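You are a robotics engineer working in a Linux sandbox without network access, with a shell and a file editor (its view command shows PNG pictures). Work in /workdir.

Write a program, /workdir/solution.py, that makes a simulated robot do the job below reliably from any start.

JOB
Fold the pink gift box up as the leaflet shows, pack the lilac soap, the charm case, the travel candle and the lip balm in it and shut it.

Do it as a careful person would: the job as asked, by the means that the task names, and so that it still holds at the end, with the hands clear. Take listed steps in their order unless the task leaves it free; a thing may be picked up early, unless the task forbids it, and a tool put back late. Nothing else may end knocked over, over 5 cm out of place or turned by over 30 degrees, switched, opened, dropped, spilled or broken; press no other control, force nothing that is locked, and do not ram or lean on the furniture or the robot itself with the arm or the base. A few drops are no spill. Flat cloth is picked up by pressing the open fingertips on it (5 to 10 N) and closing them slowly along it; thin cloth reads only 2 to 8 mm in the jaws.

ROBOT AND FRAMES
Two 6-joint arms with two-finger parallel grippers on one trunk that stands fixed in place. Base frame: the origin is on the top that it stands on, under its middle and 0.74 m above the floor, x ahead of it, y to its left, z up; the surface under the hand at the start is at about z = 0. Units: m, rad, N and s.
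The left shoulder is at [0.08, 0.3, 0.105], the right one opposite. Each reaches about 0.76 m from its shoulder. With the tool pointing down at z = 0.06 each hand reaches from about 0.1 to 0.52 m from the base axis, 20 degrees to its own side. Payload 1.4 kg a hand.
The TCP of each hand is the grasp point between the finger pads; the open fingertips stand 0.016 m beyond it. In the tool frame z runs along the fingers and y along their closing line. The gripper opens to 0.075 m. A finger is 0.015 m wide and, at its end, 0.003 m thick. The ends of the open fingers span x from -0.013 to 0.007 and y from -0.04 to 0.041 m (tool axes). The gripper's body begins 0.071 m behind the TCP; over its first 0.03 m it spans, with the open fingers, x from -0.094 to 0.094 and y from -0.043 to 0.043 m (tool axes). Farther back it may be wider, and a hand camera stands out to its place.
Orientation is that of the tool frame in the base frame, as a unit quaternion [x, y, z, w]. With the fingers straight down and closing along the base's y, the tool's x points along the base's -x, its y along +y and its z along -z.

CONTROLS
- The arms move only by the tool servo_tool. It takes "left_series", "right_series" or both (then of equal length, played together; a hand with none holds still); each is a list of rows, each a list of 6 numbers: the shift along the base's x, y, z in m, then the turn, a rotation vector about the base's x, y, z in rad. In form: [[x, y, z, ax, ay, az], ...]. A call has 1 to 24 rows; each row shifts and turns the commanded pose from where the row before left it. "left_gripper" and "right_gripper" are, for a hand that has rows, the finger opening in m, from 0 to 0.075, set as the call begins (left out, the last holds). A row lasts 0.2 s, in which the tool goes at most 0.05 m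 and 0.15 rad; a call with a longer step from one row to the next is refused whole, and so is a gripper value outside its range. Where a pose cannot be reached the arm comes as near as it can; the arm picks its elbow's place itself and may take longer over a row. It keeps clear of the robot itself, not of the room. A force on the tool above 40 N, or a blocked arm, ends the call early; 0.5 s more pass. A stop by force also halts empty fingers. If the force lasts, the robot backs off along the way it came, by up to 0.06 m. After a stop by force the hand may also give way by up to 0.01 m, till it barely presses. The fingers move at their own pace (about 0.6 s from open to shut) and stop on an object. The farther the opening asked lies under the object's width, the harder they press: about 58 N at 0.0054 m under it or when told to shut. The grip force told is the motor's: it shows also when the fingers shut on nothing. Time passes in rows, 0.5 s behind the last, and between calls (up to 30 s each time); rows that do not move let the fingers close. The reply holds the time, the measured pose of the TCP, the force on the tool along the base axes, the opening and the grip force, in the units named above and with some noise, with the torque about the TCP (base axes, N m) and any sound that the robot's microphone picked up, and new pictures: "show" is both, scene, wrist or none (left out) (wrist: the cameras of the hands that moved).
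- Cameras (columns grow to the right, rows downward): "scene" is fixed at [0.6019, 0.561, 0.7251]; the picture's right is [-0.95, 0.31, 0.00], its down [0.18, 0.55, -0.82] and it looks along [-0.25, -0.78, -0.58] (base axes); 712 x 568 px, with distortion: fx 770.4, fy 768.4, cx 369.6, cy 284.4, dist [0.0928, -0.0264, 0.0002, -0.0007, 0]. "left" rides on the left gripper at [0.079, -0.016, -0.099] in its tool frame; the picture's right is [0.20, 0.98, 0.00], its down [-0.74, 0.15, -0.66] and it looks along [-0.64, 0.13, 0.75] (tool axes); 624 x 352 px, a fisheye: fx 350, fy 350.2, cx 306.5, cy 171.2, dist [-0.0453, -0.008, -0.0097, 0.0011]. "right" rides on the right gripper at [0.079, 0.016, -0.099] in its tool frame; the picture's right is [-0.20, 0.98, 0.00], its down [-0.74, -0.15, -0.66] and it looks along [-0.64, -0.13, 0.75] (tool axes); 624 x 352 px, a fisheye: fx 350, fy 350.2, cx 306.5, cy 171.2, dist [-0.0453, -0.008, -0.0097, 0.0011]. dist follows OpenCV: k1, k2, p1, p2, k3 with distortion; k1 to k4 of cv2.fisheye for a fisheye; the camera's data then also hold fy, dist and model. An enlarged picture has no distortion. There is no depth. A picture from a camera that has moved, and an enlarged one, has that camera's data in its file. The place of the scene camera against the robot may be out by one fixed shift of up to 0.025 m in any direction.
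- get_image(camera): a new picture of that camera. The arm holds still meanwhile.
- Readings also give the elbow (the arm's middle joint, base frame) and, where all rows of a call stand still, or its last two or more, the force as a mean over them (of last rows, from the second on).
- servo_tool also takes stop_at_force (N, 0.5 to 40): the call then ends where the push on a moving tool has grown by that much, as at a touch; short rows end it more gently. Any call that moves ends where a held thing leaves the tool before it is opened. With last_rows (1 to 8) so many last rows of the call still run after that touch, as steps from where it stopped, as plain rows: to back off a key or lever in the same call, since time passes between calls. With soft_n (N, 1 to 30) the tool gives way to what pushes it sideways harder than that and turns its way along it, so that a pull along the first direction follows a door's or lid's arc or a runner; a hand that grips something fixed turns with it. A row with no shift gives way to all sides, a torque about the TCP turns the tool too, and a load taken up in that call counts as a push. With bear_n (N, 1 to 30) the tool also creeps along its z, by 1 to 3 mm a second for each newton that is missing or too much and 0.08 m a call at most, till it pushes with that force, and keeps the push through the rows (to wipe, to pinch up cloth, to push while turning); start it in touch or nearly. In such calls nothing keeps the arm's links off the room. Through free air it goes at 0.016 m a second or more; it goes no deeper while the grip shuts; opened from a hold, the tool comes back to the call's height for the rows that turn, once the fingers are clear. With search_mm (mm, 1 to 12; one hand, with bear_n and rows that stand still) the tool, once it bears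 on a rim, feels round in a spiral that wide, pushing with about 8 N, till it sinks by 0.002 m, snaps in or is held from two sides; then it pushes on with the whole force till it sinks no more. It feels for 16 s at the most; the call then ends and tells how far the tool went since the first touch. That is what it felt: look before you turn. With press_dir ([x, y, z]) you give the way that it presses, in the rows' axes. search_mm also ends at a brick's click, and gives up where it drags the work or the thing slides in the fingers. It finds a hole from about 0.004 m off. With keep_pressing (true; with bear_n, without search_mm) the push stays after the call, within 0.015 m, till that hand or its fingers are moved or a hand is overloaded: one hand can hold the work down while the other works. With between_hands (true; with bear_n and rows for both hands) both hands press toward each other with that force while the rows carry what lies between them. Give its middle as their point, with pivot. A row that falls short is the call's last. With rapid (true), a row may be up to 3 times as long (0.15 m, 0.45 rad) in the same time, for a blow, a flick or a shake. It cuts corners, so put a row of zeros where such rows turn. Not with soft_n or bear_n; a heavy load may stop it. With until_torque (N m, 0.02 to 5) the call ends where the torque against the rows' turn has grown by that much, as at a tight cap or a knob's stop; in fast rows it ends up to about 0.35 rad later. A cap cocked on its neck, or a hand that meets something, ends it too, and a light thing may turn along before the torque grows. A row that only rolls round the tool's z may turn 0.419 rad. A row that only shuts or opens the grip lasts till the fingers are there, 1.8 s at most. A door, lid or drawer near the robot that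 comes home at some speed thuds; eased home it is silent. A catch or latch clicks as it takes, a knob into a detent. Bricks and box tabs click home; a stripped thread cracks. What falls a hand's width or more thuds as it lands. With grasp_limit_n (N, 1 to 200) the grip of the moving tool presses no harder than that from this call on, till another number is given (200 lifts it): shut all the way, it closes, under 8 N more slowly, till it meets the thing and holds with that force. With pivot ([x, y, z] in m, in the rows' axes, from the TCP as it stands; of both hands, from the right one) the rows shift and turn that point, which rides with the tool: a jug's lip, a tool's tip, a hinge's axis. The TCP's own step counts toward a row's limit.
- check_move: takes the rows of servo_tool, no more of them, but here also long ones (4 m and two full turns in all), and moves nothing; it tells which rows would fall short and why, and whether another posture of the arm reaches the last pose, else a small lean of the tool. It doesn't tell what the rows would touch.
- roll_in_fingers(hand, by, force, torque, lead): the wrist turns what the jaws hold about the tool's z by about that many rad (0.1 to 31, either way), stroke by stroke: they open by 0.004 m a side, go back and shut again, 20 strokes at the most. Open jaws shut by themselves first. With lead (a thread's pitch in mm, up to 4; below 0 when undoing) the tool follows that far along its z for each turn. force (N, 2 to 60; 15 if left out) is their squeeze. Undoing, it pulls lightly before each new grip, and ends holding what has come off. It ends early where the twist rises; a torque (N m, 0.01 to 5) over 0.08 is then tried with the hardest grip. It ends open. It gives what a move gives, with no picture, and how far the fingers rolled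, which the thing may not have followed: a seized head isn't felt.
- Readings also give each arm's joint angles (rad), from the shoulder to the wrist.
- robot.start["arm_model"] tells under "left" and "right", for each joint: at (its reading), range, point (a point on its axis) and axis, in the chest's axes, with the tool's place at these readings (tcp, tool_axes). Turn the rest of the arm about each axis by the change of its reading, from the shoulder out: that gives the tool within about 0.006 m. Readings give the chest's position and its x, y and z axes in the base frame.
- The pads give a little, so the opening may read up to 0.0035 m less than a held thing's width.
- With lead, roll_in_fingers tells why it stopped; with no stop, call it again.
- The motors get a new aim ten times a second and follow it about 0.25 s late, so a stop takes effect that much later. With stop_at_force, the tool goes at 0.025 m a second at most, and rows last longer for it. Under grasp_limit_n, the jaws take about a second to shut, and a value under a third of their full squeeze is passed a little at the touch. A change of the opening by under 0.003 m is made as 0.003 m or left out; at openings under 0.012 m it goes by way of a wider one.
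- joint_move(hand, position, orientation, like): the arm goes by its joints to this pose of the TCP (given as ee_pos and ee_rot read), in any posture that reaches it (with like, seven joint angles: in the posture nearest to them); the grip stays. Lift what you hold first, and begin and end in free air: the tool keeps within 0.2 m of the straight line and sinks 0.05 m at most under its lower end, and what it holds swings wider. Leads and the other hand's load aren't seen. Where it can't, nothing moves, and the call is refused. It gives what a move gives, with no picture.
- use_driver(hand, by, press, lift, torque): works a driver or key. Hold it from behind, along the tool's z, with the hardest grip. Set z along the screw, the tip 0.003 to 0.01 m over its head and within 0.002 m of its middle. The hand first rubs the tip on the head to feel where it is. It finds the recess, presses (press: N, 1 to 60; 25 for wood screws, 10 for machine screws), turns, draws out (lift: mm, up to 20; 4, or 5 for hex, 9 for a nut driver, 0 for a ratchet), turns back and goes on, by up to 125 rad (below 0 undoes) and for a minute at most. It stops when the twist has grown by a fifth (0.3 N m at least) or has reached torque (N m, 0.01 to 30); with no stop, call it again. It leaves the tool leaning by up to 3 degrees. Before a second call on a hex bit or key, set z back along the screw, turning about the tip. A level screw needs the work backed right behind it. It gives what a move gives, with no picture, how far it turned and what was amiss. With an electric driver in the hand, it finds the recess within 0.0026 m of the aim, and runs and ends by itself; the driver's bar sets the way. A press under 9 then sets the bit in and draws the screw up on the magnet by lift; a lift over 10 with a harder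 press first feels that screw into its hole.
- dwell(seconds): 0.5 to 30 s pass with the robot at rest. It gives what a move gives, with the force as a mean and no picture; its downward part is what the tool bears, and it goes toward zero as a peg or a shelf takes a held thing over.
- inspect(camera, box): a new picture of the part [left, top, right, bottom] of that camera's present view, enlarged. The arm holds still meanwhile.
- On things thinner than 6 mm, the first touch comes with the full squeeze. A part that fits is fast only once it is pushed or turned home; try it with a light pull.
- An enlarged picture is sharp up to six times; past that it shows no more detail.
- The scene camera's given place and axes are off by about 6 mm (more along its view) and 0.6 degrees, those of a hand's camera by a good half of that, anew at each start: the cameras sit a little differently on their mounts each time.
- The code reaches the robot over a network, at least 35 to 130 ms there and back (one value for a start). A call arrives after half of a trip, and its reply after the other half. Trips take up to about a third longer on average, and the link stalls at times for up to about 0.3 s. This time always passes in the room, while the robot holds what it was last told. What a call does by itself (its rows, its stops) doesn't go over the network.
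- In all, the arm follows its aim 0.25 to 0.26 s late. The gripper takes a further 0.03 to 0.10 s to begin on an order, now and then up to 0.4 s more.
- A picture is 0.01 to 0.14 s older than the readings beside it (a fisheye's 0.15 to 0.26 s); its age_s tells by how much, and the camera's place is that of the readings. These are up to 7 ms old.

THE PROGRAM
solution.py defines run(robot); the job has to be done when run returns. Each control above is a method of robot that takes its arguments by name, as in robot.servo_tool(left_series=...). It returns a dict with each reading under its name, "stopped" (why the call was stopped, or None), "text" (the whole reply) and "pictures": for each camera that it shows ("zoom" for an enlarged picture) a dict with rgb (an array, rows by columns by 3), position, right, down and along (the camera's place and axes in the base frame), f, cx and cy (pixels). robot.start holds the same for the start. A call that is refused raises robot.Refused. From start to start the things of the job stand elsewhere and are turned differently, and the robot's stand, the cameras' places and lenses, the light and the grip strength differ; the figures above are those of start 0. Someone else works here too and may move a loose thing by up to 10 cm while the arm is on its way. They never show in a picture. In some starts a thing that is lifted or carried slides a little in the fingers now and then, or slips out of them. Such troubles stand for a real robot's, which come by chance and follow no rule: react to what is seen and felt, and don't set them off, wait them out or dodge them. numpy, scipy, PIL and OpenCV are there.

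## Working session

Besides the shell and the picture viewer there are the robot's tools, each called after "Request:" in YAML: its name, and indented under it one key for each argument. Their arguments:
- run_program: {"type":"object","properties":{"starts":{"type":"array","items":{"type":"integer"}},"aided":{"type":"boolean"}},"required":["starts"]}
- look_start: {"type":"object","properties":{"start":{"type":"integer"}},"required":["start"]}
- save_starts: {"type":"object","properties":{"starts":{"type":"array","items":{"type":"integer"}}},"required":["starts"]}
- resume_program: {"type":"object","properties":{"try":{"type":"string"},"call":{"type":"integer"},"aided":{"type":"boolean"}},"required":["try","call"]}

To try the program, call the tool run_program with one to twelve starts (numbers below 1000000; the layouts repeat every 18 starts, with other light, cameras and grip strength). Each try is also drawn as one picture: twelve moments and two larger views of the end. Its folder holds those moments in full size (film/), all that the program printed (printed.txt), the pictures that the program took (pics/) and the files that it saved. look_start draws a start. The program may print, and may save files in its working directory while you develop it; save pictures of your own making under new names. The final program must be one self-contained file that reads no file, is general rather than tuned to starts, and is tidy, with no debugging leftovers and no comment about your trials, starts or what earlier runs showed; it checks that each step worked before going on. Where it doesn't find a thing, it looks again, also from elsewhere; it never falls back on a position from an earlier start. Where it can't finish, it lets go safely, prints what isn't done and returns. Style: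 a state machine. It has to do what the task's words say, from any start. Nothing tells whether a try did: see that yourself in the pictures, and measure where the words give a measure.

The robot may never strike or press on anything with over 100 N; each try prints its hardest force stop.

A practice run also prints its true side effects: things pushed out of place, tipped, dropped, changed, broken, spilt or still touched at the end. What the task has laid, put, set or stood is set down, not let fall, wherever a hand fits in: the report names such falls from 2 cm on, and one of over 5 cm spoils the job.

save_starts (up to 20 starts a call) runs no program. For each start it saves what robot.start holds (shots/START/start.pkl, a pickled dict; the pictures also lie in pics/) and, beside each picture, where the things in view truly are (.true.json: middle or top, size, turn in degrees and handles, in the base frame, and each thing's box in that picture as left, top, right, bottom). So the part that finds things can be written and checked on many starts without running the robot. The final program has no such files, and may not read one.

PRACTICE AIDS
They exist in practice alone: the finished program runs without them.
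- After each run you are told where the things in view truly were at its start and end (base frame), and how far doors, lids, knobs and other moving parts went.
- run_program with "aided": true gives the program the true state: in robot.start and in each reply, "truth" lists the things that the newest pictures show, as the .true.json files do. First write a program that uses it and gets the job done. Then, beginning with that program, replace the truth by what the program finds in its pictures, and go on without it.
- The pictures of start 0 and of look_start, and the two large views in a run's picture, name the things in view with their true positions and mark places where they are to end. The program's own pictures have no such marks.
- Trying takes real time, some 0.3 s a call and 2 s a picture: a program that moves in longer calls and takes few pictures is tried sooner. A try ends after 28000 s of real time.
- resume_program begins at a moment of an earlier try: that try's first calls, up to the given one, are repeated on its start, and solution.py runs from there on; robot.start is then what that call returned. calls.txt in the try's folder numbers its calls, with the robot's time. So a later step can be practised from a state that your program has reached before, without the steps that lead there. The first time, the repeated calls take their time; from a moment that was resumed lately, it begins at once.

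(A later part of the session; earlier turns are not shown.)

View /workdir/tmp/l1.png

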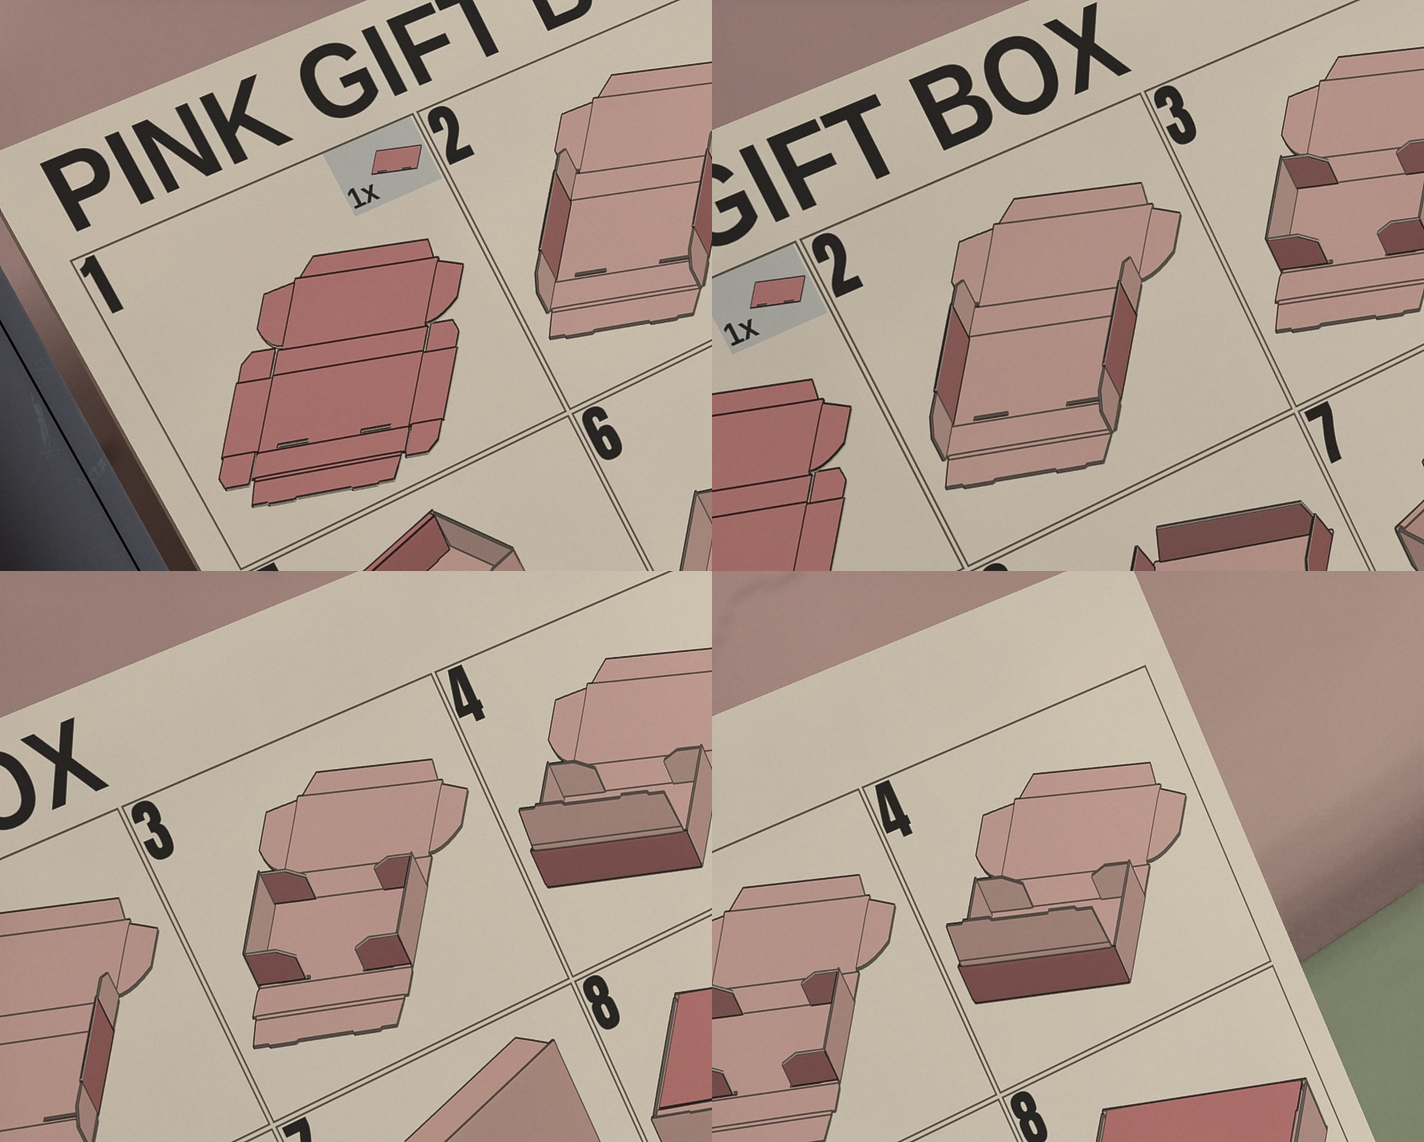

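View /workdir/tmp/l2.png

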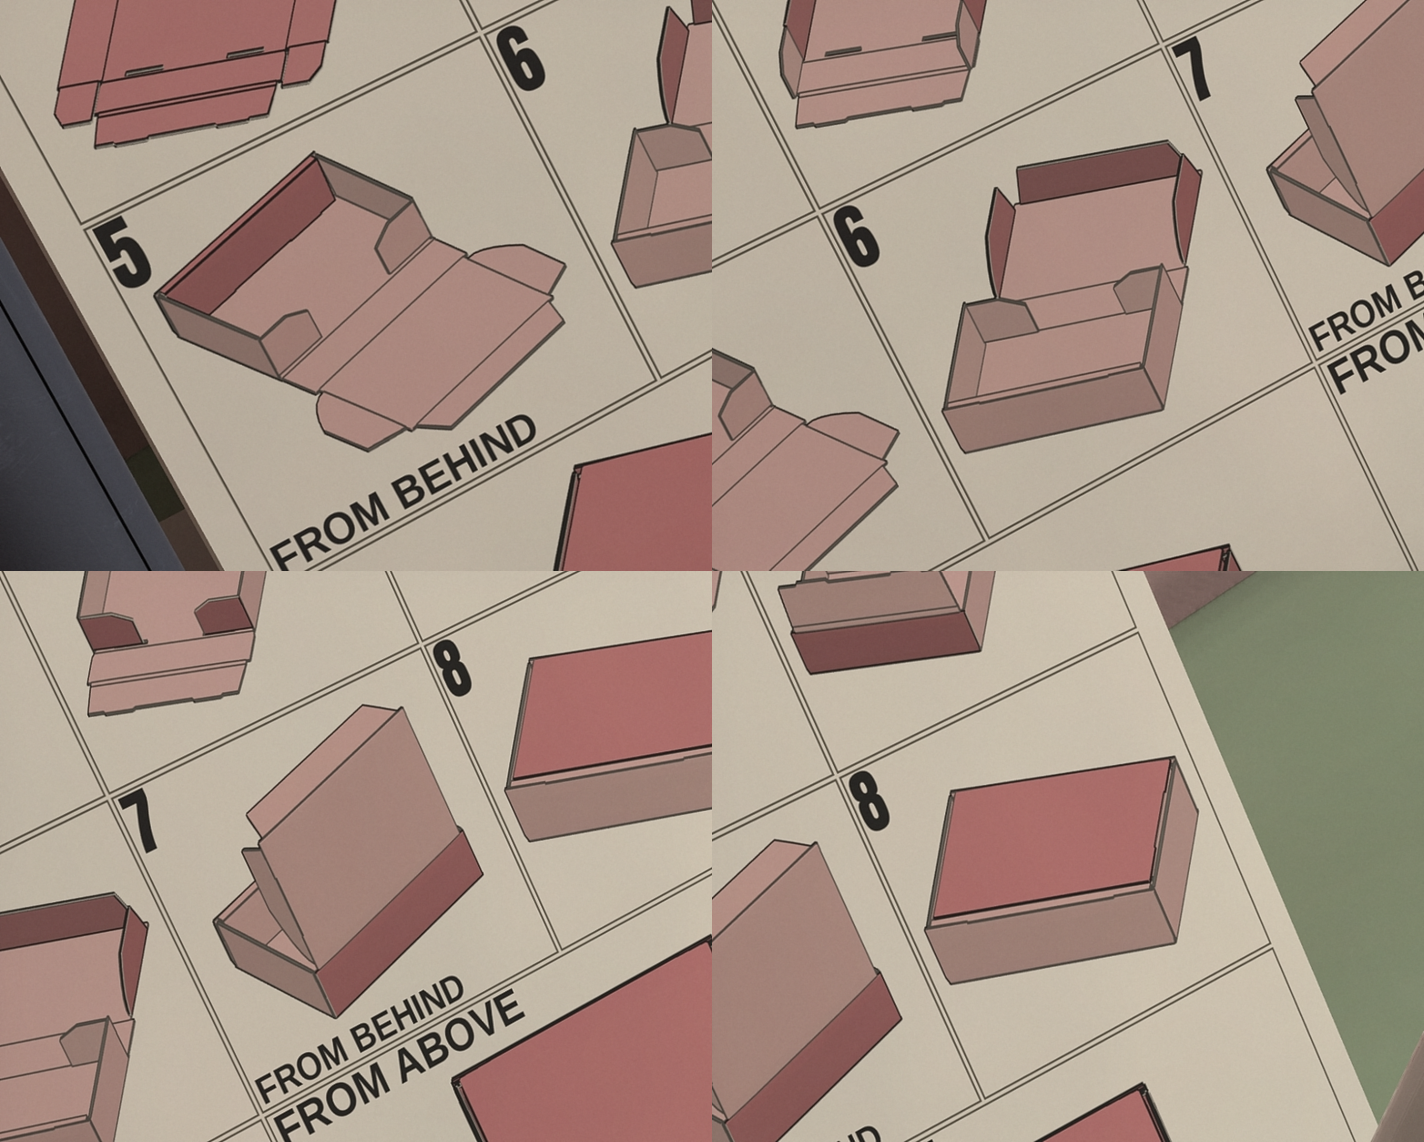

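View /workdir/tmp/l3.png

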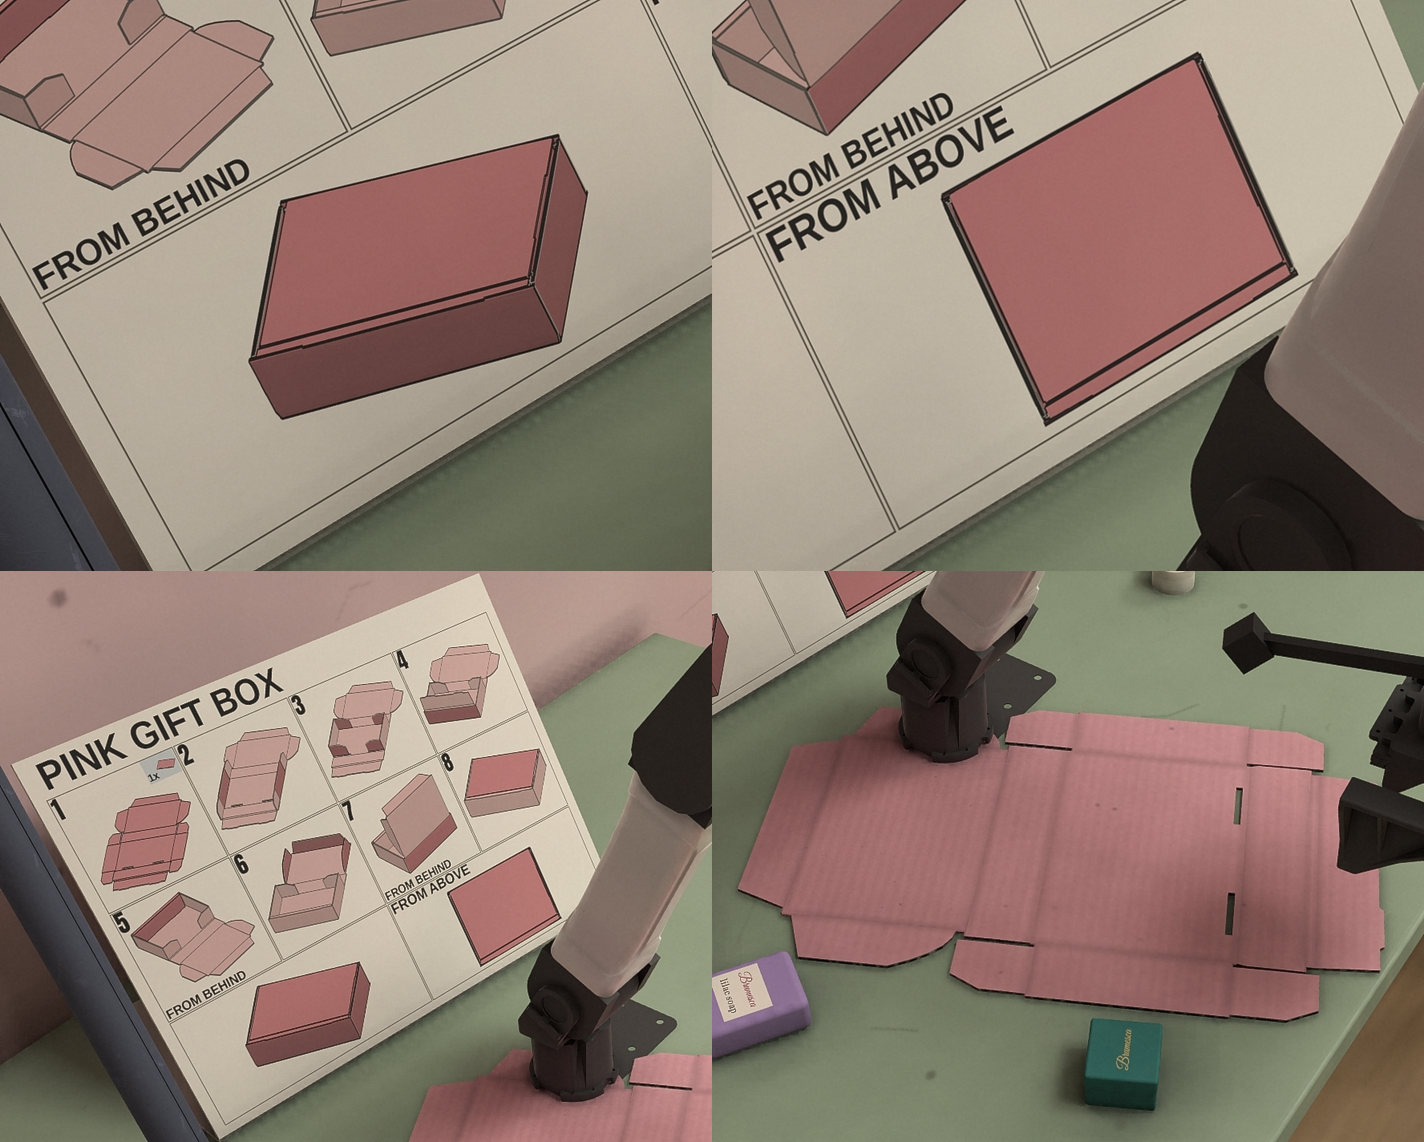

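```bash
cd /workdir; pip list 2>/dev/null | head -50; which gcc g++ cc; python3 --version
```

```text
Python 3.13.15which: no gcc in (/usr/local/sbin:/usr/local/bin:/usr/sbin:/usr/bin:/sbin:/bin)
which: no g++ in (/usr/local/sbin:/usr/local/bin:/usr/sbin:/usr/bin:/sbin:/bin)
which: no cc in (/usr/local/sbin:/usr/local/bin:/usr/sbin:/usr/bin:/sbin:/bin)
```

```bash
cd /workdir; cat > util.py <<'EOF'
import json,pickle,numpy as np,cv2
def load(i): return pickle.load(open(f'/workdir/shots/{i}/start.pkl','rb'))
def truth(i):
    T={}
    for c in ['left','right','scene']:
        for t in json.load(open(f'/workdir/shots/{i}/pics/000_{c}.true.json'))['things']: T[t['name']]=t
    return T
def loadpic(path):
    p=json.load(open(path+'.json')); p['rgb']=cv2.imread(path+'.png')[:,:,::-1].copy()
    for k in ('position','right','down','along'): p[k]=np.array(p[k])
    return p
def proj(p,P):
    P=np.asarray(P,float); d=P-p['position']
    x=d@p['right']; y=d@p['down']; z=d@p['along']
    m=p.get('model')
    if m=='fisheye':
        r=np.hypot(x,y)+1e-12; th=np.arctan2(r,z); k=p['dist']; t2=th*th
        td=th*(1+t2*(k[0]+t2*(k[1]+t2*(k[2]+t2*k[3])))); td=np.where(th>1.3,9,td); x=x/r*td; y=y/r*td
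    else:
        z=np.maximum(z,1e-3); x=x/z;y=y/z
        if m=='radial':
            k1,k2,p1,p2,k3=p['dist']; r2=np.minimum(x*x+y*y,1.2); s=1+r2*(k1+r2*(k2+r2*k3))
            x,y=x*s+2*p1*x*y+p2*(r2+2*x*x),y*s+p1*(r2+2*y*y)+2*p2*x*y
    return np.stack([p['f']*x+p['cx'],p.get('fy',p['f'])*y+p['cy']],-1)
def boxframe(T):
    c=np.array(T['pink gift box']['centre'][:2]); a=np.array(T['pink gift box inner wall']['centre'][:2])-np.array(T['pink gift box back wall']['centre'][:2])
    return c,np.arctan2(a[1],a[0])
def topview(p,x0,x1,y0,y1,res,z=0,c=(0,0),yaw=0):
    xs=np.arange(x1,x0,-res); ys=np.arange(y1,y0,-res)
    X,Y=np.meshgrid(xs,ys,indexing='ij')
    P=np.stack([c[0]+X*np.cos(yaw)-Y*np.sin(yaw),c[1]+X*np.sin(yaw)+Y*np.cos(yaw),X*0+z],-1)
    uv=proj(p,P).astype(np.float32)
    return cv2.remap(np.ascontiguousarray(p['rgb'][:,:,::-1]),uv[...,0],uv[...,1],cv2.INTER_LINEAR)
EOF
python3 -c "
from util import *
ims=[]
for i in range(18):
    s=load(i); im=topview(s['pictures']['scene'],-0.3,0.7,-0.8,0.8,0.004)
    for x,y in [(0,0),(0.06,0.3),(0.06,-0.3)]: cv2.circle(im,(int((0.8-y)/0.004),int((0.7-x)/0.004)),4,(0,0,255),-1)
    for x in (0.2,0.4): cv2.line(im,(190,int((0.7-x)/0.004)),(210,int((0.7-x)/0.004)),(255,0,0),1)
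    cv2.putText(im,str(i),(10,30),0,1,(0,255,255),2); im[:2]=255; im[:,:2]=255
    ims.append(im)
cv2.imwrite('tmp/top.png',np.vstack([np.hstack(ims[k:k+3]) for k in range(0,18,3)]))
"
```

```text
(no output)
```

View /workdir/tmp/top.png

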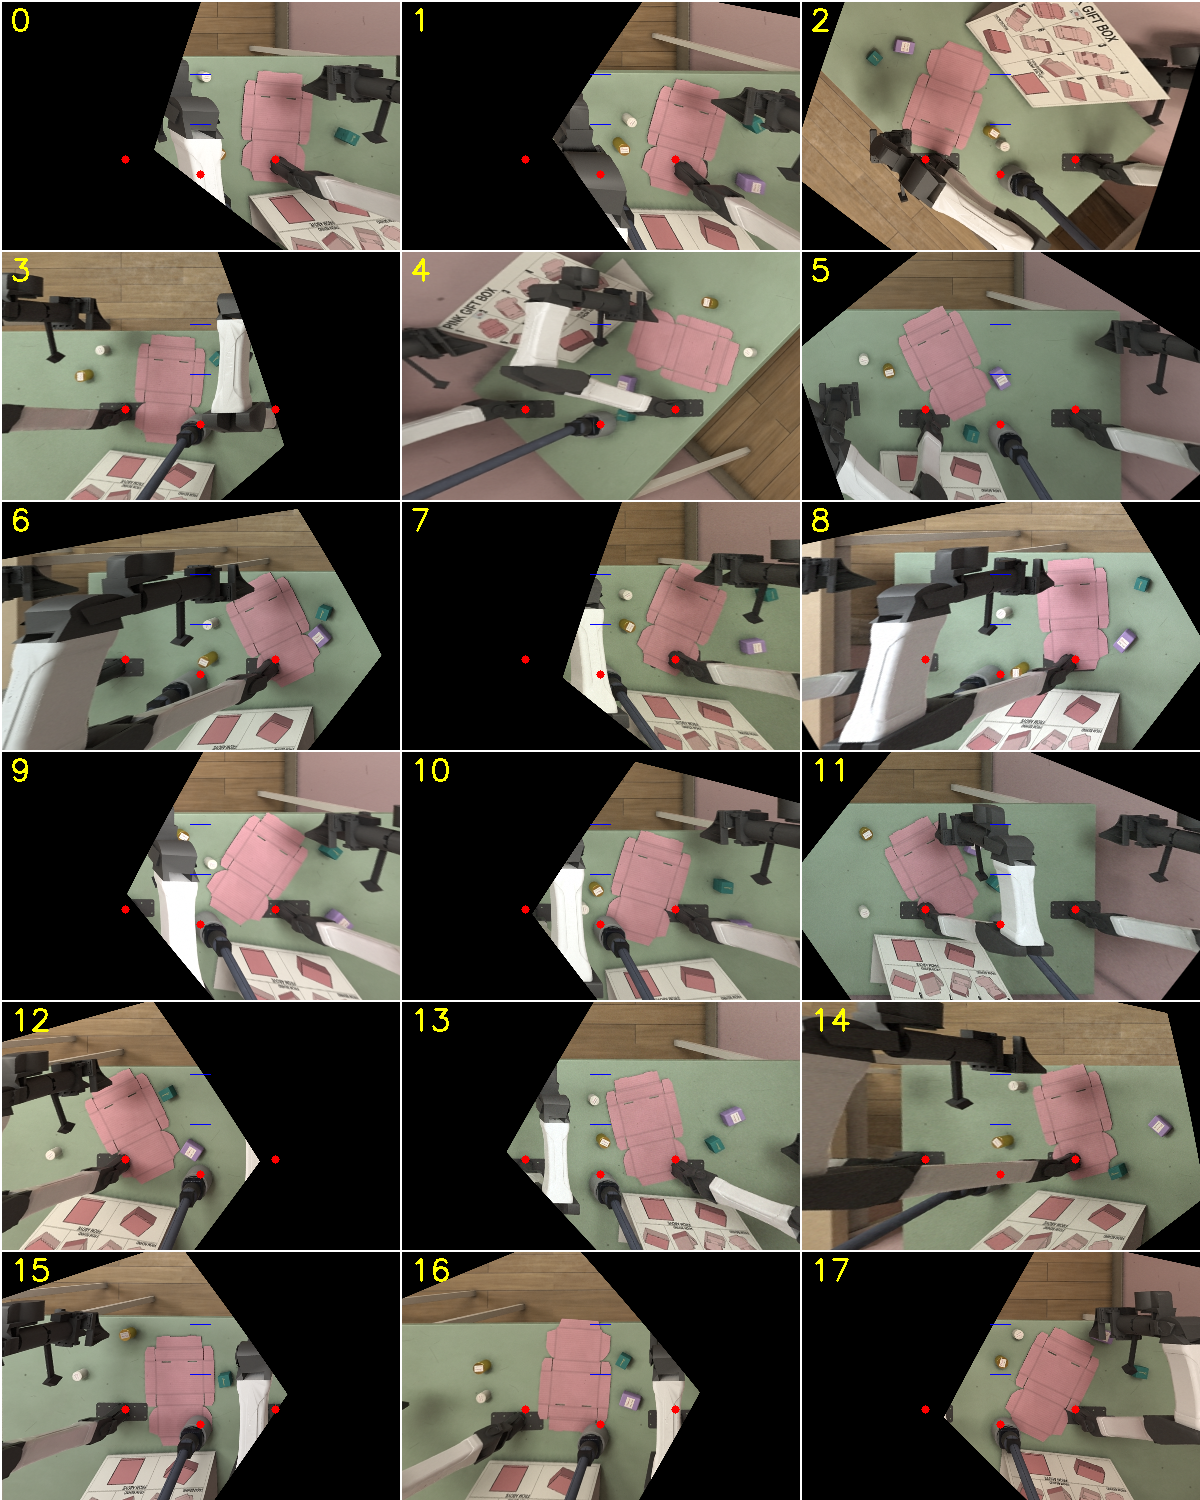

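```bash
cd /workdir; cat > solution.py <<'EOF'
import numpy as np
def run(robot):
    for b in [[250,200,460,430],[255,320,365,430],[340,320,450,430],[290,200,380,300],[370,200,460,300],[0,60,160,200],[30,130,120,195],[550,280,712,460]]:
        r=robot.inspect(camera='scene',box=b)
    for b in [[0,0,624,352],[180,80,440,230]]:
        r=robot.inspect(camera='left',box=b)
        print({k:(v if k!='rgb' else v.shape) for k,v in r['pictures']['zoom'].items()})
    print(r.keys())
    r=robot.check_move(left_series=[[0.5,0,0,0,0,0]])
    print(r)
    r=robot.servo_tool(left_series=[[0.0,0,0.01,0,0,0]])
    print({k:v for k,v in r.items() if k!='text'})
    print([a for a in dir(robot) if not a.startswith('_')])
EOF
```

```text
(no output)
```

Request:
run_program:
  starts: [5]

```text
start 5: the program ran to its end; ended at 2 s after 12 calls; force stops 0; side effects: none; picture: runs/003_start5/film.png
truly, at the start (base frame, m): pink gift box middle [0.322, 0.24, 0.002], turned 116.0 degrees; lilac soap middle [0.224, 0.012, 0.013], turned 120.0 degrees; pink gift box inside top [0.32, 0.239, 0.003], turned 116.0 degrees; charm case middle [0.014, 0.126, 0.015], turned 166.0 degrees; travel candle middle [0.253, 0.443, 0.014], turned 104.0 degrees; lip balm middle [0.296, 0.539, 0.012], turned -97.0 degrees; pink gift box right front ear middle [0.354, 0.381, 0.002], turned to -0.0 degrees (shut 90.0, open 0.0); pink gift box right side middle [0.273, 0.342, 0.002], turned to 0.0 degrees (shut 90.0, open 0.0); pink gift box right back ear middle [0.194, 0.303, 0.002], turned to 0.0 degrees (shut 90.0, open 0.0); pink gift box right lid wing middle [0.121, 0.256, 0.002], turned to 0.0 degrees (shut 90.0, open 0.0); pink gift box front wall middle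 [0.401, 0.278, 0.002], turned to -0.0 degrees (shut 90.0, open 0.0); pink gift box wall top middle [0.424, 0.289, 0.002], turned to -0.0 degrees (shut 90.0, open 0.0); pink gift box inner wall middle [0.446, 0.3, 0.002], turned to 0.0 degrees (shut 90.0, open 0.0); pink gift box left back ear middle [0.292, 0.1, 0.002], turned to 0.0 degrees (shut 90.0, open 0.0); pink gift box left lid wing middle [0.21, 0.071, 0.002], turned to 0.0 degrees (shut 90.0, open 0.0); pink gift box back wall middle [0.243, 0.201, 0.002], turned to -0.0 degrees (shut 90.0, open 0.0)
truly, at the end (base frame, m): pink gift box middle [0.322, 0.24, 0.002], turned 116.0 degrees; lilac soap middle [0.224, 0.012, 0.013], turned 120.0 degrees; pink gift box inside top [0.32, 0.239, 0.003], turned 116.0 degrees; charm case middle [0.014, 0.126, 0.015], turned 166.0 degrees; travel candle middle [0.253, 0.443, 0.014], turned 104.0 degrees; lip balm middle [0.296, 0.539, 0.012], turned -97.0 degrees; pink gift box right front ear middle [0.354, 0.381, 0.002], turned to -0.0 degrees (shut 90.0, open 0.0); pink gift box right side middle [0.273, 0.342, 0.002], turned to 0.0 degrees (shut 90.0, open 0.0); pink gift box right back ear middle [0.194, 0.303, 0.002], turned to 0.0 degrees (shut 90.0, open 0.0); pink gift box right lid wing middle [0.121, 0.256, 0.002], turned to 0.0 degrees (shut 90.0, open 0.0); pink gift box front wall middle [0.401, 0.278, 0.002], turned to -0.0 degrees (shut 90.0, open 0.0); pink gift box wall top middle [0.424, 0.289, 0.002], turned to -0.0 degrees (shut 90.0, open 0.0); pink gift box inner wall middle [0.446, 0.3, 0.002], turned to 0.0 degrees (shut 90.0, open 0.0); pink gift box left back ear middle [0.292, 0.1, 0.002], turned to 0.0 degrees (shut 90.0, open 0.0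); pink gift box left lid wing middle [0.21, 0.071, 0.002], turned to 0.0 degrees (shut 90.0, open 0.0); pink gift box back wall middle [0.243, 0.201, 0.002], turned to -0.0 degrees (shut 90.0, open 0.0)
truly, parts that move: pink gift box right front ear turns from 90 (shut) to 0 (open) degrees: -0 at the start, -0 to -0 on the way, -0 at the end; pink gift box right side turns from 90 (shut) to 0 (open) degrees: 0 at the start, 0 to 0 on the way, 0 at the end; pink gift box right back ear turns from 90 (shut) to 0 (open) degrees: 0 at the start, 0 to 0 on the way, 0 at the end; pink gift box right lid wing turns from 90 (shut) to 0 (open) degrees: 0 at the start, 0 to 0 on the way, 0 at the end; pink gift box front wall turns from 90 (shut) to 0 (open) degrees: -0 at the start, -0 to -0 on the way, -0 at the end; pink gift box wall top turns from 90 (shut) to 0 (open) degrees: -0 at the start, -0 to -0 on the way, -0 at the end; pink gift box inner wall turns from 90 (shut) to 0 (open) degrees: 0 at the start, 0 to 0 on the way, 0 at the end; pink gift box left back ear turns from 90 (shut) to 0 (open) degrees: 0 at the start, 0 to 0 on the way, 0 at the end
{'position': array([0.1105, 0.6108, 0.2102]), 'right': array([-0.205 ,  0.9787,  0.0136]), 'down': array([0.7447, 0.147 , 0.651 ]), 'along': array([ 0.6351,  0.1436, -0.759 ]), 'f': 145.5, 'cx': 311.8, 'cy': 311.8, 'age_s': 0.213, 'rgb': (624, 624, 3)}
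{'position': array([0.1105, 0.6108, 0.2102]), 'right': array([-0.205 ,  0.9787,  0.0136]), 'down': array([0.7447, 0.147 , 0.651 ]), 'along': array([ 0.6351,  0.1436, -0.759 ]), 'f': 772.5, 'cx': 302.5, 'cy': 352.1, 'age_s': 0.213, 'rgb': (624, 624, 3)}
dict_keys(['stopped', 'text', '2.21 times; it has an f, cx and cy of its own', 'pictures'])
{'stopped': None, 'text': 'left hand would fall short: row 1 (row 1: joint 4 at its end (1 is at the shoulder); short by 0.367 m and 0.0 rad; no clear posture reaches the last pose from here)', 'left hand would fall short': 'row 1 (row 1: joint 4 at its end (1 is at the shoulder); short by 0.367 m and 0.0 rad; no clear posture reaches the last pose from here)', 'pictures': {}}
{'stopped': None, 'clock': 2.1, 'left_ee_pos': [0.1877, 0.6279, 0.1178], 'left_ee_rot': [-0.002, 1.0, 0.003, -0.005], 'left_wrist_force': [-0.1, -2.2, -2.1], 'left_moment': [0.03, 0.0, -0.02], 'left_grip_width': 0.075, 'left_grasp_force': 0.0, 'left_joint angles': [-1.084, 0.38, 0.0, 1.401, 1.358, 1.583, -1.079], 'left_elbow': [0.1151, 0.4038, 0.35], 'right_ee_pos': [0.3988, -0.2954, 0.1195], 'right_ee_rot': [0.001, 1.0, 0.003, -0.011], 'right_wrist_force': [-0.5, -0.2, 0.0], 'right_moment': [0.02, 0.0, -0.02], 'right_grip_width': 0.075, 'right_grasp_force': 0.1, 'right_joint angles': [0.009, 0.457, 0.0, 1.286, 1.421, 1.562, 0.01], 'right_elbow': [0.1968, -0.299, 0.342], "left joints allow a turn about the tool's z of": [0.873, -3.316], 'chest position': [0.0001, 0.0001, 0.1051], 'chest axes': [[1.0, 0.0, 0.0], [0.0, 1.0, 0.0], [0.0, 0.0, 1.0]], 'pictures': {}}
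['Refused', 'start']
```

```bash
cd /workdir; python3 -c "
from util import *
# average of true part geometry in box frame over all starts
acc={}
for i in range(18):
    T=truth(i)
    # fit frame with all centres
    names=[n for n in T if n.startswith('pink gift box ') and 'centre' in T[n]]
    c=np.array(T['pink gift box']['centre'][:2]); yaw=np.radians(T['pink gift box']['yaw']-90)
    R=np.array([[np.cos(yaw),np.sin(yaw)],[-np.sin(yaw),np.cos(yaw)]])
    for n in names:
        t=T[n]
        acc.setdefault(n,[]).append(np.r_[R@(np.array(t['centre'][:2])-c),R@(np.array(t['pivot'][:2])-c), R@(np.array(t['handles'][0][:2])-c) if 'handles' in t else [0,0]])
for n,v in acc.items(): print(n,len(v),(np.mean(v,0)*1000).round(1))
p=loadpic('runs/003_start5/pics/001_zoom')
im=topview(p,-0.3,0.2,-0.17,0.17,0.0004,0.003,(0.322,0.24),np.radians(26))
cv2.imwrite('tmp/a.png',im)
z=[cv2.imread(f'runs/003_start5/pics/{i:03d}_zoom.png') for i in range(2,11)]
z=[cv2.resize(a,(712,571)) for a in z]
cv2.imwrite('tmp/b.png',np.vstack([np.hstack([z[0],z[3]]),np.hstack([z[4],z[8]])]))
"
```

```text
pink gift box inner wall 16 [ 1.376e+02  1.000e-01  1.164e+02 -1.000e-01  1.507e+02 -1.000e-01]
pink gift box wall top 15 [ 1.131e+02 -1.000e-01  1.097e+02  0.000e+00  0.000e+00  0.000e+00]
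pink gift box front wall 16 [88.3 -0.1 66.7 -0.   0.   0. ]
pink gift box right front ear 18 [ 90.4 112.8  63.3 113.8 111.4 108.6]
pink gift box left front ear 15 [  90.3 -113.1   63.2 -113.8  111.2 -104.3]
pink gift box right side 17 [  0.2 113.   -0.   91.6   0.    0. ]
pink gift box left side 15 [ 1.000e-01 -1.131e+02 -0.000e+00 -9.150e+01  0.000e+00  0.000e+00]
pink gift box back wall 17 [-88.3  -0.1 -66.6   0.1   0.    0. ]
pink gift box right back ear 16 [ -87.6  113.   -63.2  113.9 -105.6  108.9]
pink gift box left back ear 15 [ -87.6 -113.   -62.9 -113.8 -105.6 -104.2]
pink gift box right lid wing 6 [-173.8  102.5 -171.4   86.7 -183.6  113.6]
pink gift box lid 4 [-1.711e+02 -4.000e-01 -1.092e+02  1.000e-01  0.000e+00  0.000e+00]
pink gift box lid flap 2 [-2.496e+02 -3.000e-01 -2.323e+02  0.000e+00 -2.594e+02 -1.000e-01]
pink gift box left lid wing 3 [-173.9 -103.7 -170.8  -87.1 -182.8 -114.3]
```

View /workdir/tmp/a.png

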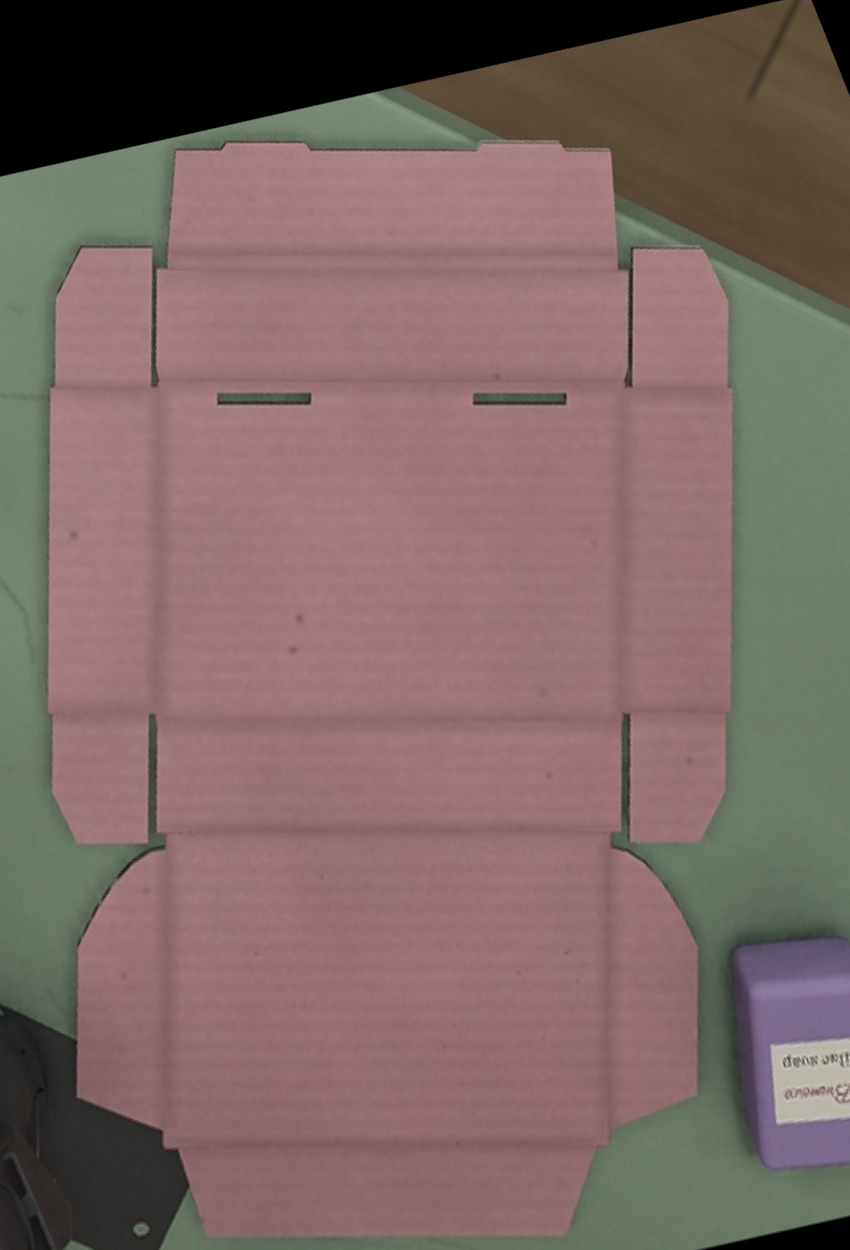

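View /workdir/tmp/b.png

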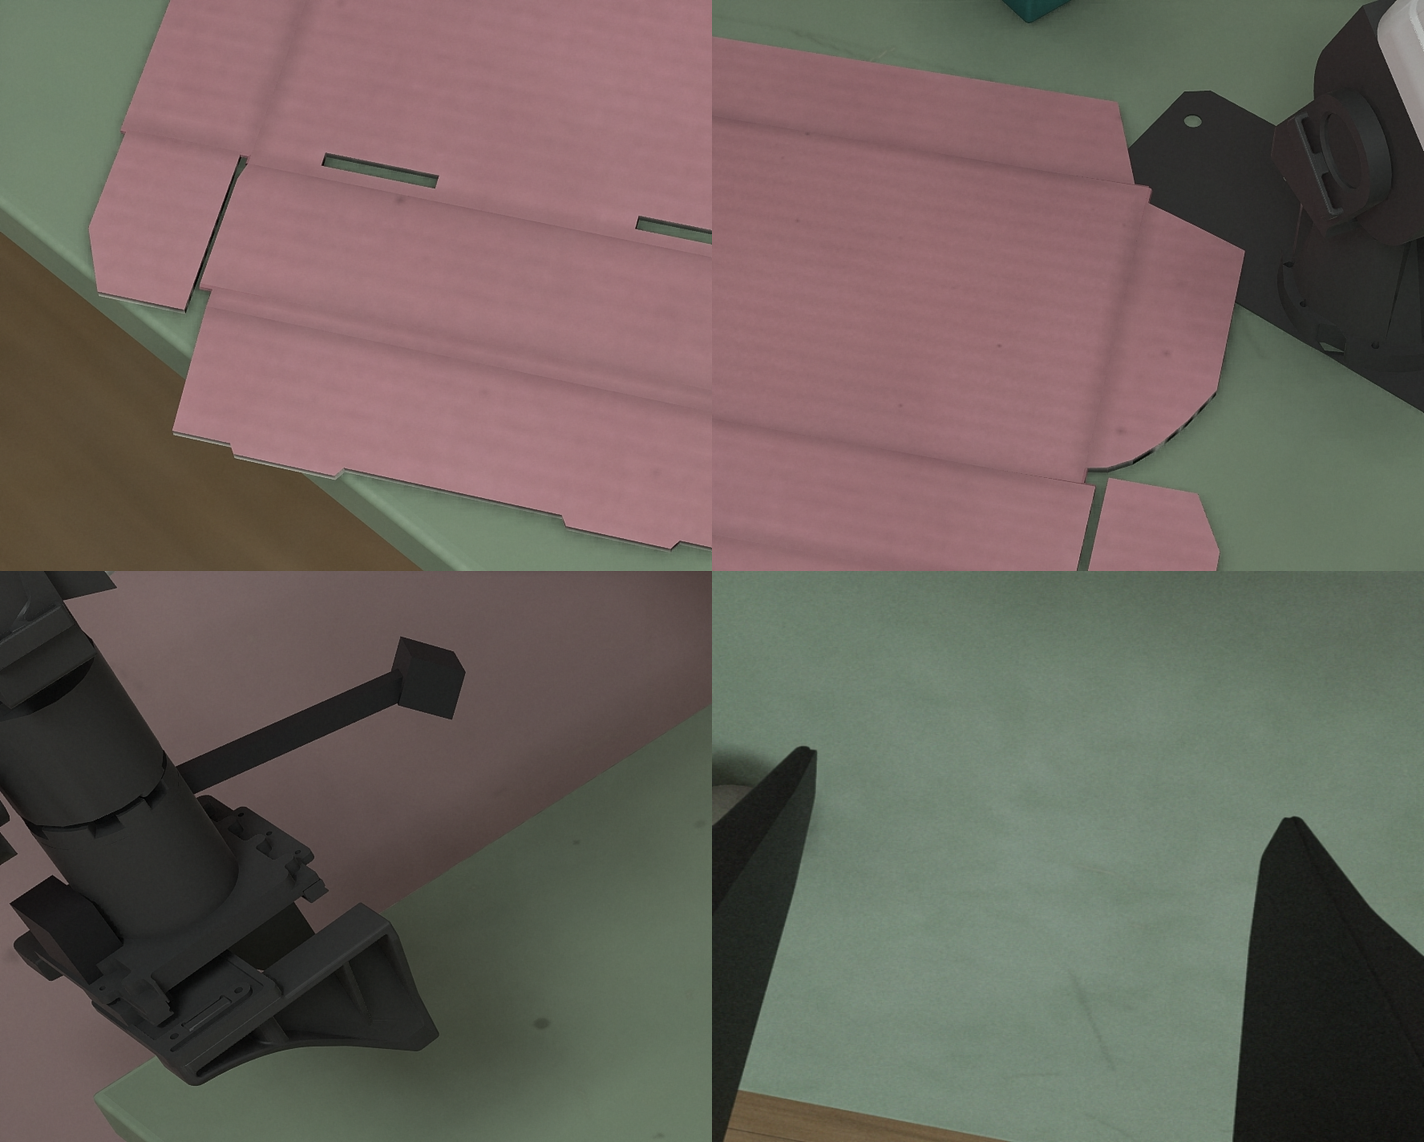

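```bash
cd /workdir; cat > kin0.py <<'EOF'
from util import *
from scipy.spatial.transform import Rotation as Rot
np.set_printoptions(precision=4,suppress=True,linewidth=160)
def chain(m,q):
    R=np.eye(3); t=np.zeros(3); pts=[];axs=[]
    for j in range(7):
        a=np.array(m['axis'][j]); p=np.array(m['point'][j])
        pts.append(R@p+t); axs.append(R@a)
        if j==2: continue
        Rj=Rot.from_rotvec(a/np.linalg.norm(a)*(q[j]-m['at'][j])).as_matrix()
        t=R@(p-Rj@p)+t; R=R@Rj
    return np.array(pts),np.array(axs),R@np.array(m['tcp'])+t,R@np.array(m['tool_axes']).T
if __name__=='__main__':
  for h in ['left','right']:
    o=[chain(load(i)['arm_model'][h],[0,0,0,np.pi/2,0,np.pi/2,0]) for i in range(18)]
    for k in range(4): print(np.mean([x[k] for x in o],0), np.std([x[k] for x in o],0).max())
    print(load(3)['arm_model'][h]['range'])
EOF
python3 kin0.py
```

```text
[[ 0.06    0.3    -0.0409]
 [ 0.08    0.3     0.    ]
 [ 0.08    0.3     0.    ]
 [ 0.08    0.3     0.264 ]
 [ 0.325   0.3     0.324 ]
 [ 0.399   0.3     0.3635]
 [ 0.4343  0.3     0.324 ]] 6.019556052148597e-05
[[ 0.  0. -1.]
 [ 0.  1.  0.]
 [ 0.  0.  0.]
 [ 0.  1.  0.]
 [ 0.  1.  0.]
 [-0.  0.  1.]
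 [-1.  0. -0.]] 0.00010673075734251196
[0.5653 0.3    0.28  ] 8.14243461607424e-05
[[ 0.  0.  1.]
 [ 0.  1. -0.]
 [-1.  0.  0.]] 0.00010673075734251149
[[-2.58309, 3.01942], [-1.53589, 2.05949], [0.0, 0.0], [0.03491, 3.05433], [-1.53589, 1.53589], [0.03491, 3.10669], [-2.05949, 2.05949]]
[[ 0.06   -0.3    -0.0409]
 [ 0.08   -0.3     0.    ]
 [ 0.08   -0.3     0.    ]
 [ 0.08   -0.3     0.264 ]
 [ 0.325  -0.3     0.324 ]
 [ 0.399  -0.3     0.3635]
 [ 0.4343 -0.3     0.324 ]] 5.244527059931405e-05
[[ 0.      0.      1.    ]
 [ 0.      1.      0.    ]
 [ 0.      0.      0.    ]
 [ 0.      1.     -0.    ]
 [ 0.      1.     -0.    ]
 [-0.0001 -0.     -1.    ]
 [ 1.     -0.     -0.0001]] 9.627215042354913e-05
[ 0.5653 -0.3     0.28  ] 5.176529658305957e-05
[[-0.0001  0.      1.    ]
 [ 0.      1.     -0.    ]
 [-1.      0.     -0.0001]] 9.627215042354896e-05
[[-2.58309, 3.01942], [-1.53589, 2.05949], [0.0, 0.0], [0.03491, 3.05433], [-1.53589, 1.53589], [0.03491, 3.10669], [-2.05949, 2.05949]]
```

```bash
cd /workdir; mkdir -p src exp; cat > src/x_base.py <<'EOF'
import numpy as np, cv2, pickle
from scipy.spatial.transform import Rotation as Rot
np.set_printoptions(precision=4,suppress=True,linewidth=170)
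SIDE={'left':1.0,'right':-1.0}
LIM=np.array([[-2.58,2.58],[-1.536,2.059],[0.035,3.054],[-1.536,1.536],[-1.536,1.536],[-2.059,2.059]])
def rx(a): return Rot.from_rotvec([a,0,0]).as_matrix()
def ry(a): return Rot.from_rotvec([0,a,0]).as_matrix()
def rz(a): return Rot.from_rotvec([0,0,a]).as_matrix()
def wrap(a): return (a+np.pi)%(2*np.pi)-np.pi
def unit(v):
    v=np.asarray(v,float); return v/np.linalg.norm(v)
def V(*a): return np.array(a,float)
rad=np.radians; deg=np.degrees
DOWN=np.diag([-1.,1,-1])
R0=np.array([[0,0,1],[0,1,0],[-1,0,0.]])
def ik(hand,p,R):
    w=p-0.044*R[:,0]-0.1663*R[:,2]-V(0.06,0.3*SIDE[hand],0.105)
    q1=np.arctan2(w[1],w[0]); M=rz(-q1)@R@R0.T
    yaw=np.arcsin(np.clip(M[1,0],-1,1)); pit=np.arctan2(-M[2,0],M[0,0]); roll=np.arctan2(-M[1,2],M[1,1])
    if pit<-1.5: pit+=2*np.pi
    r=np.hypot(w[0],w[1])-0.02-0.074*np.cos(pit); z=w[2]+0.074*np.sin(pit)
    a,b=0.264,np.hypot(0.245,0.06); d=np.hypot(r,z)
    e=np.arccos(np.clip((d*d-a*a-b*b)/(2*a*b),-1,1))
    q2=np.arctan2(r,z)-np.arctan2(b*np.sin(e),a+b*np.cos(e))
    q3=e+np.arctan2(0.06,0.245)
    q4=pit-(q2+q3-np.pi/2)
    q=V(q1,q2,q3,q4,yaw,roll)
    m=min(np.min(q-LIM[:,0]),np.min(LIM[:,1]-q),(a+b-0.005-d)*5)
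    return q,m
def fk(hand,q):
    R=rz(q[0]); p=V(0.06,0.3*SIDE[hand],0.105)+R@V(0.02,0,0); P=[p]
    R=R@ry(q[1]); p=p+R@V(0,0,0.264); P.append(p)
    R=R@ry(q[2]-np.pi/2); p=p+R@V(0.245,0,0.06); P.append(p)
    R=R@ry(q[3]); p=p+R@V(0.074,0,0); P.append(p)
    R=R@rz(q[4])@rx(q[5]); p=p+R@V(0.1663,0,-0.044)
    return p,R@R0,P
def myq(hand,j):
    s=-SIDE[hand]
    return V(s*j[0],j[1],j[3],j[4],-s*(j[5]-np.pi/2),s*j[6])
def frame(z,x):
    z=unit(z); x=unit(np.asarray(x,float)-z*(z@x)); return np.stack([x,np.cross(z,x),z],1)
class Bot:
    def __init__(s,robot):
        s.r=robot; s.last=robot.start; s.n=0; s.log=[]; s.T={}
        if 'left_ee_pos' not in s.last: s.last=robot.dwell(seconds=0.5); s.n+=1
        s.cmd={h:s.pose(h) for h in SIDE}; s.upd(s.last)
    def upd(s,r):
        for t in r.get('truth') or []: s.T[t['name'].replace('pink gift box ','')]=t
    def pose(s,h): return np.array(s.last[h+'_ee_pos']),Rot.from_quat(s.last[h+'_ee_rot']).as_matrix()
    def force(s,h): return np.array(s.last[h+'_wrist_force'])
    def call(s,name,**k):
        r=getattr(s.r,name)(**k); s.n+=1; s.upd(r)
        if 'left_ee_pos' in r: s.last=r
        s.log.append((s.n,name,k,{a:b for a,b in r.items() if a!='pictures'},dict(s.cmd)))
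        if r.get('stopped'): print('  !! stopped',s.n,r['stopped'])
        for a in r:
            if 'sound' in a or 'heard' in a: print('  sound',s.n,a,r[a])
        return r
    def save(s): pickle.dump(s.log,open('log.pkl','wb'))
    def pic(s,c): return s.call('get_image',camera=c)['pictures'][c]
    def zoom(s,c,box): return s.call('inspect',camera=c,box=[int(x) for x in box])['pictures']['zoom']
    def zoomat(s,P,half):
        p=s.scene; d=np.asarray(P)-p['position']; z=d@p['along']
        u=p['f']*(d@p['right'])/z+p['cx']; v=p['f']*(d@p['down'])/z+p['cy']; w=half*p['f']/z
        return s.zoom('scene',[max(0,u-w),max(0,v-w*.8),min(712,u+w),min(568,v+w*.8)])
    def path(s,step=0.03,turn=0.14,grip=None,tail=0,kw={},**ways):
        """ways: hand -> list of (p,R) (equal length)"""
        cur={h:s.cmd[h] for h in ways}; rows={h:[] for h in ways}
        for i in range(len(next(iter(ways.values())))):
            d={}
            for h in ways:
                p,R=ways[h][i]; R=cur[h][1] if R is None else R; p=np.asarray(p,float)
                d[h]=np.r_[p-cur[h][0],Rot.from_matrix(R@cur[h][1].T).as_rotvec()]; cur[h]=(p,R)
            n=max(1,int(np.ceil(max(max(np.linalg.norm(v[:3])/step,np.linalg.norm(v[3:])/turn) for v in d.values()))))
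            for h in ways: rows[h]+=[(d[h]/n).tolist()]*n
        for h in ways: rows[h]+=[[0.]*6]*tail
        N=len(rows[h]); s.cmd.update(cur)
        for i in range(0,N,24):
            k={h+'_series':rows[h][i:i+24] for h in ways}
            if grip and i==0: k.update({h+'_gripper':g for h,g in grip.items()})
            r=s.call('servo_tool',**k,**kw)
            if r['stopped']:
                for h in ways: s.cmd[h]=s.pose(h)
                break
        return r
    def go(s,h,p,R=None,grip=None,**k):
        return s.path(grip=None if grip is None else {h:grip},**{h:[(p,R)]},**k)
    def rep(s,h,tag=''):
        p,R=s.pose(h)
        print(s.n,tag,h,'pos',p,'err',((p-s.cmd[h][0])*1e3).round(1),deg(Rot.from_matrix(R@s.cmd[h][1].T).as_rotvec()).round(1),'F',s.force(h),'w',s.last[h+'_grip_width'])
    def angles(s):
        b=s.T.get('pink gift box')
        print('   box',b and (b['centre'],b['yaw'],b['tilt']),{''.join(w[0] for w in n.split()):t['now'] for n,t in s.T.items() if 'now' in t and abs(t['now'])>0.4})
EOF
cat > mk <<'EOF'
#!/bin/bash
cat "$@" > /workdir/solution.py; python3 -m py_compile /workdir/solution.py
EOF
chmod +x mk
cat > exp/e1.py <<'EOF'
def run(robot):
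    b=Bot(robot); b.scene=robot.start['pictures']['scene']; h='left'
    p,R=b.pose(h); print(ik(h,p,R),myq(h,b.last['left_joint angles']))
    b.go('right',[0.25,-0.5,0.15],DOWN); b.rep('right')
    for i in range(3): b.go(h,b.cmd[h][0]); b.rep(h,'zero')
    for i in range(8): b.go(h,b.cmd[h][0]+V(0,0,0.001)); b.rep(h,'+z')
    for i in range(8): b.go(h,b.cmd[h][0]+V(0,0,-0.001)); b.rep(h,'-z')
    for i in range(8): b.go(h,b.cmd[h][0]+V(0,0.001,0)); b.rep(h,'+y')
    for i in range(8): b.go(h,b.cmd[h][0]+V(0,-0.001,0)); b.rep(h,'-y')
    for i in range(6): b.go(h,b.cmd[h][0]+V(0.001,0,0)); b.rep(h,'+x')
    for i in range(8): b.go(h,b.cmd[h][0]+V(-0.001,0,0)); b.rep(h,'-x')
    print('truth' in b.last, len(b.last.get('truth') or []))
    c=V(0.38,0.1,0.11)
    for g in (0.075,0.0):
      for a in ([-140,-110,-85,-60,-30,0,30,60] if g else [60,30,0,-30,-60,-100,-140]):
        R=rz(rad(a))@DOWN; p=c+0.044*R[:,0]
        b.go(h,p,R,grip=g,tail=2); b.rep(h,f'yaw{a}'); print(ik(h,*b.pose(h))[0],myq(h,b.last['left_joint angles']))
        b.zoomat(c+V(0,0,0.05),0.11)
    b.pic('left')
    b.save()
EOF
./mk src/x_base.py exp/e1.py
```

```text
(no output)
```

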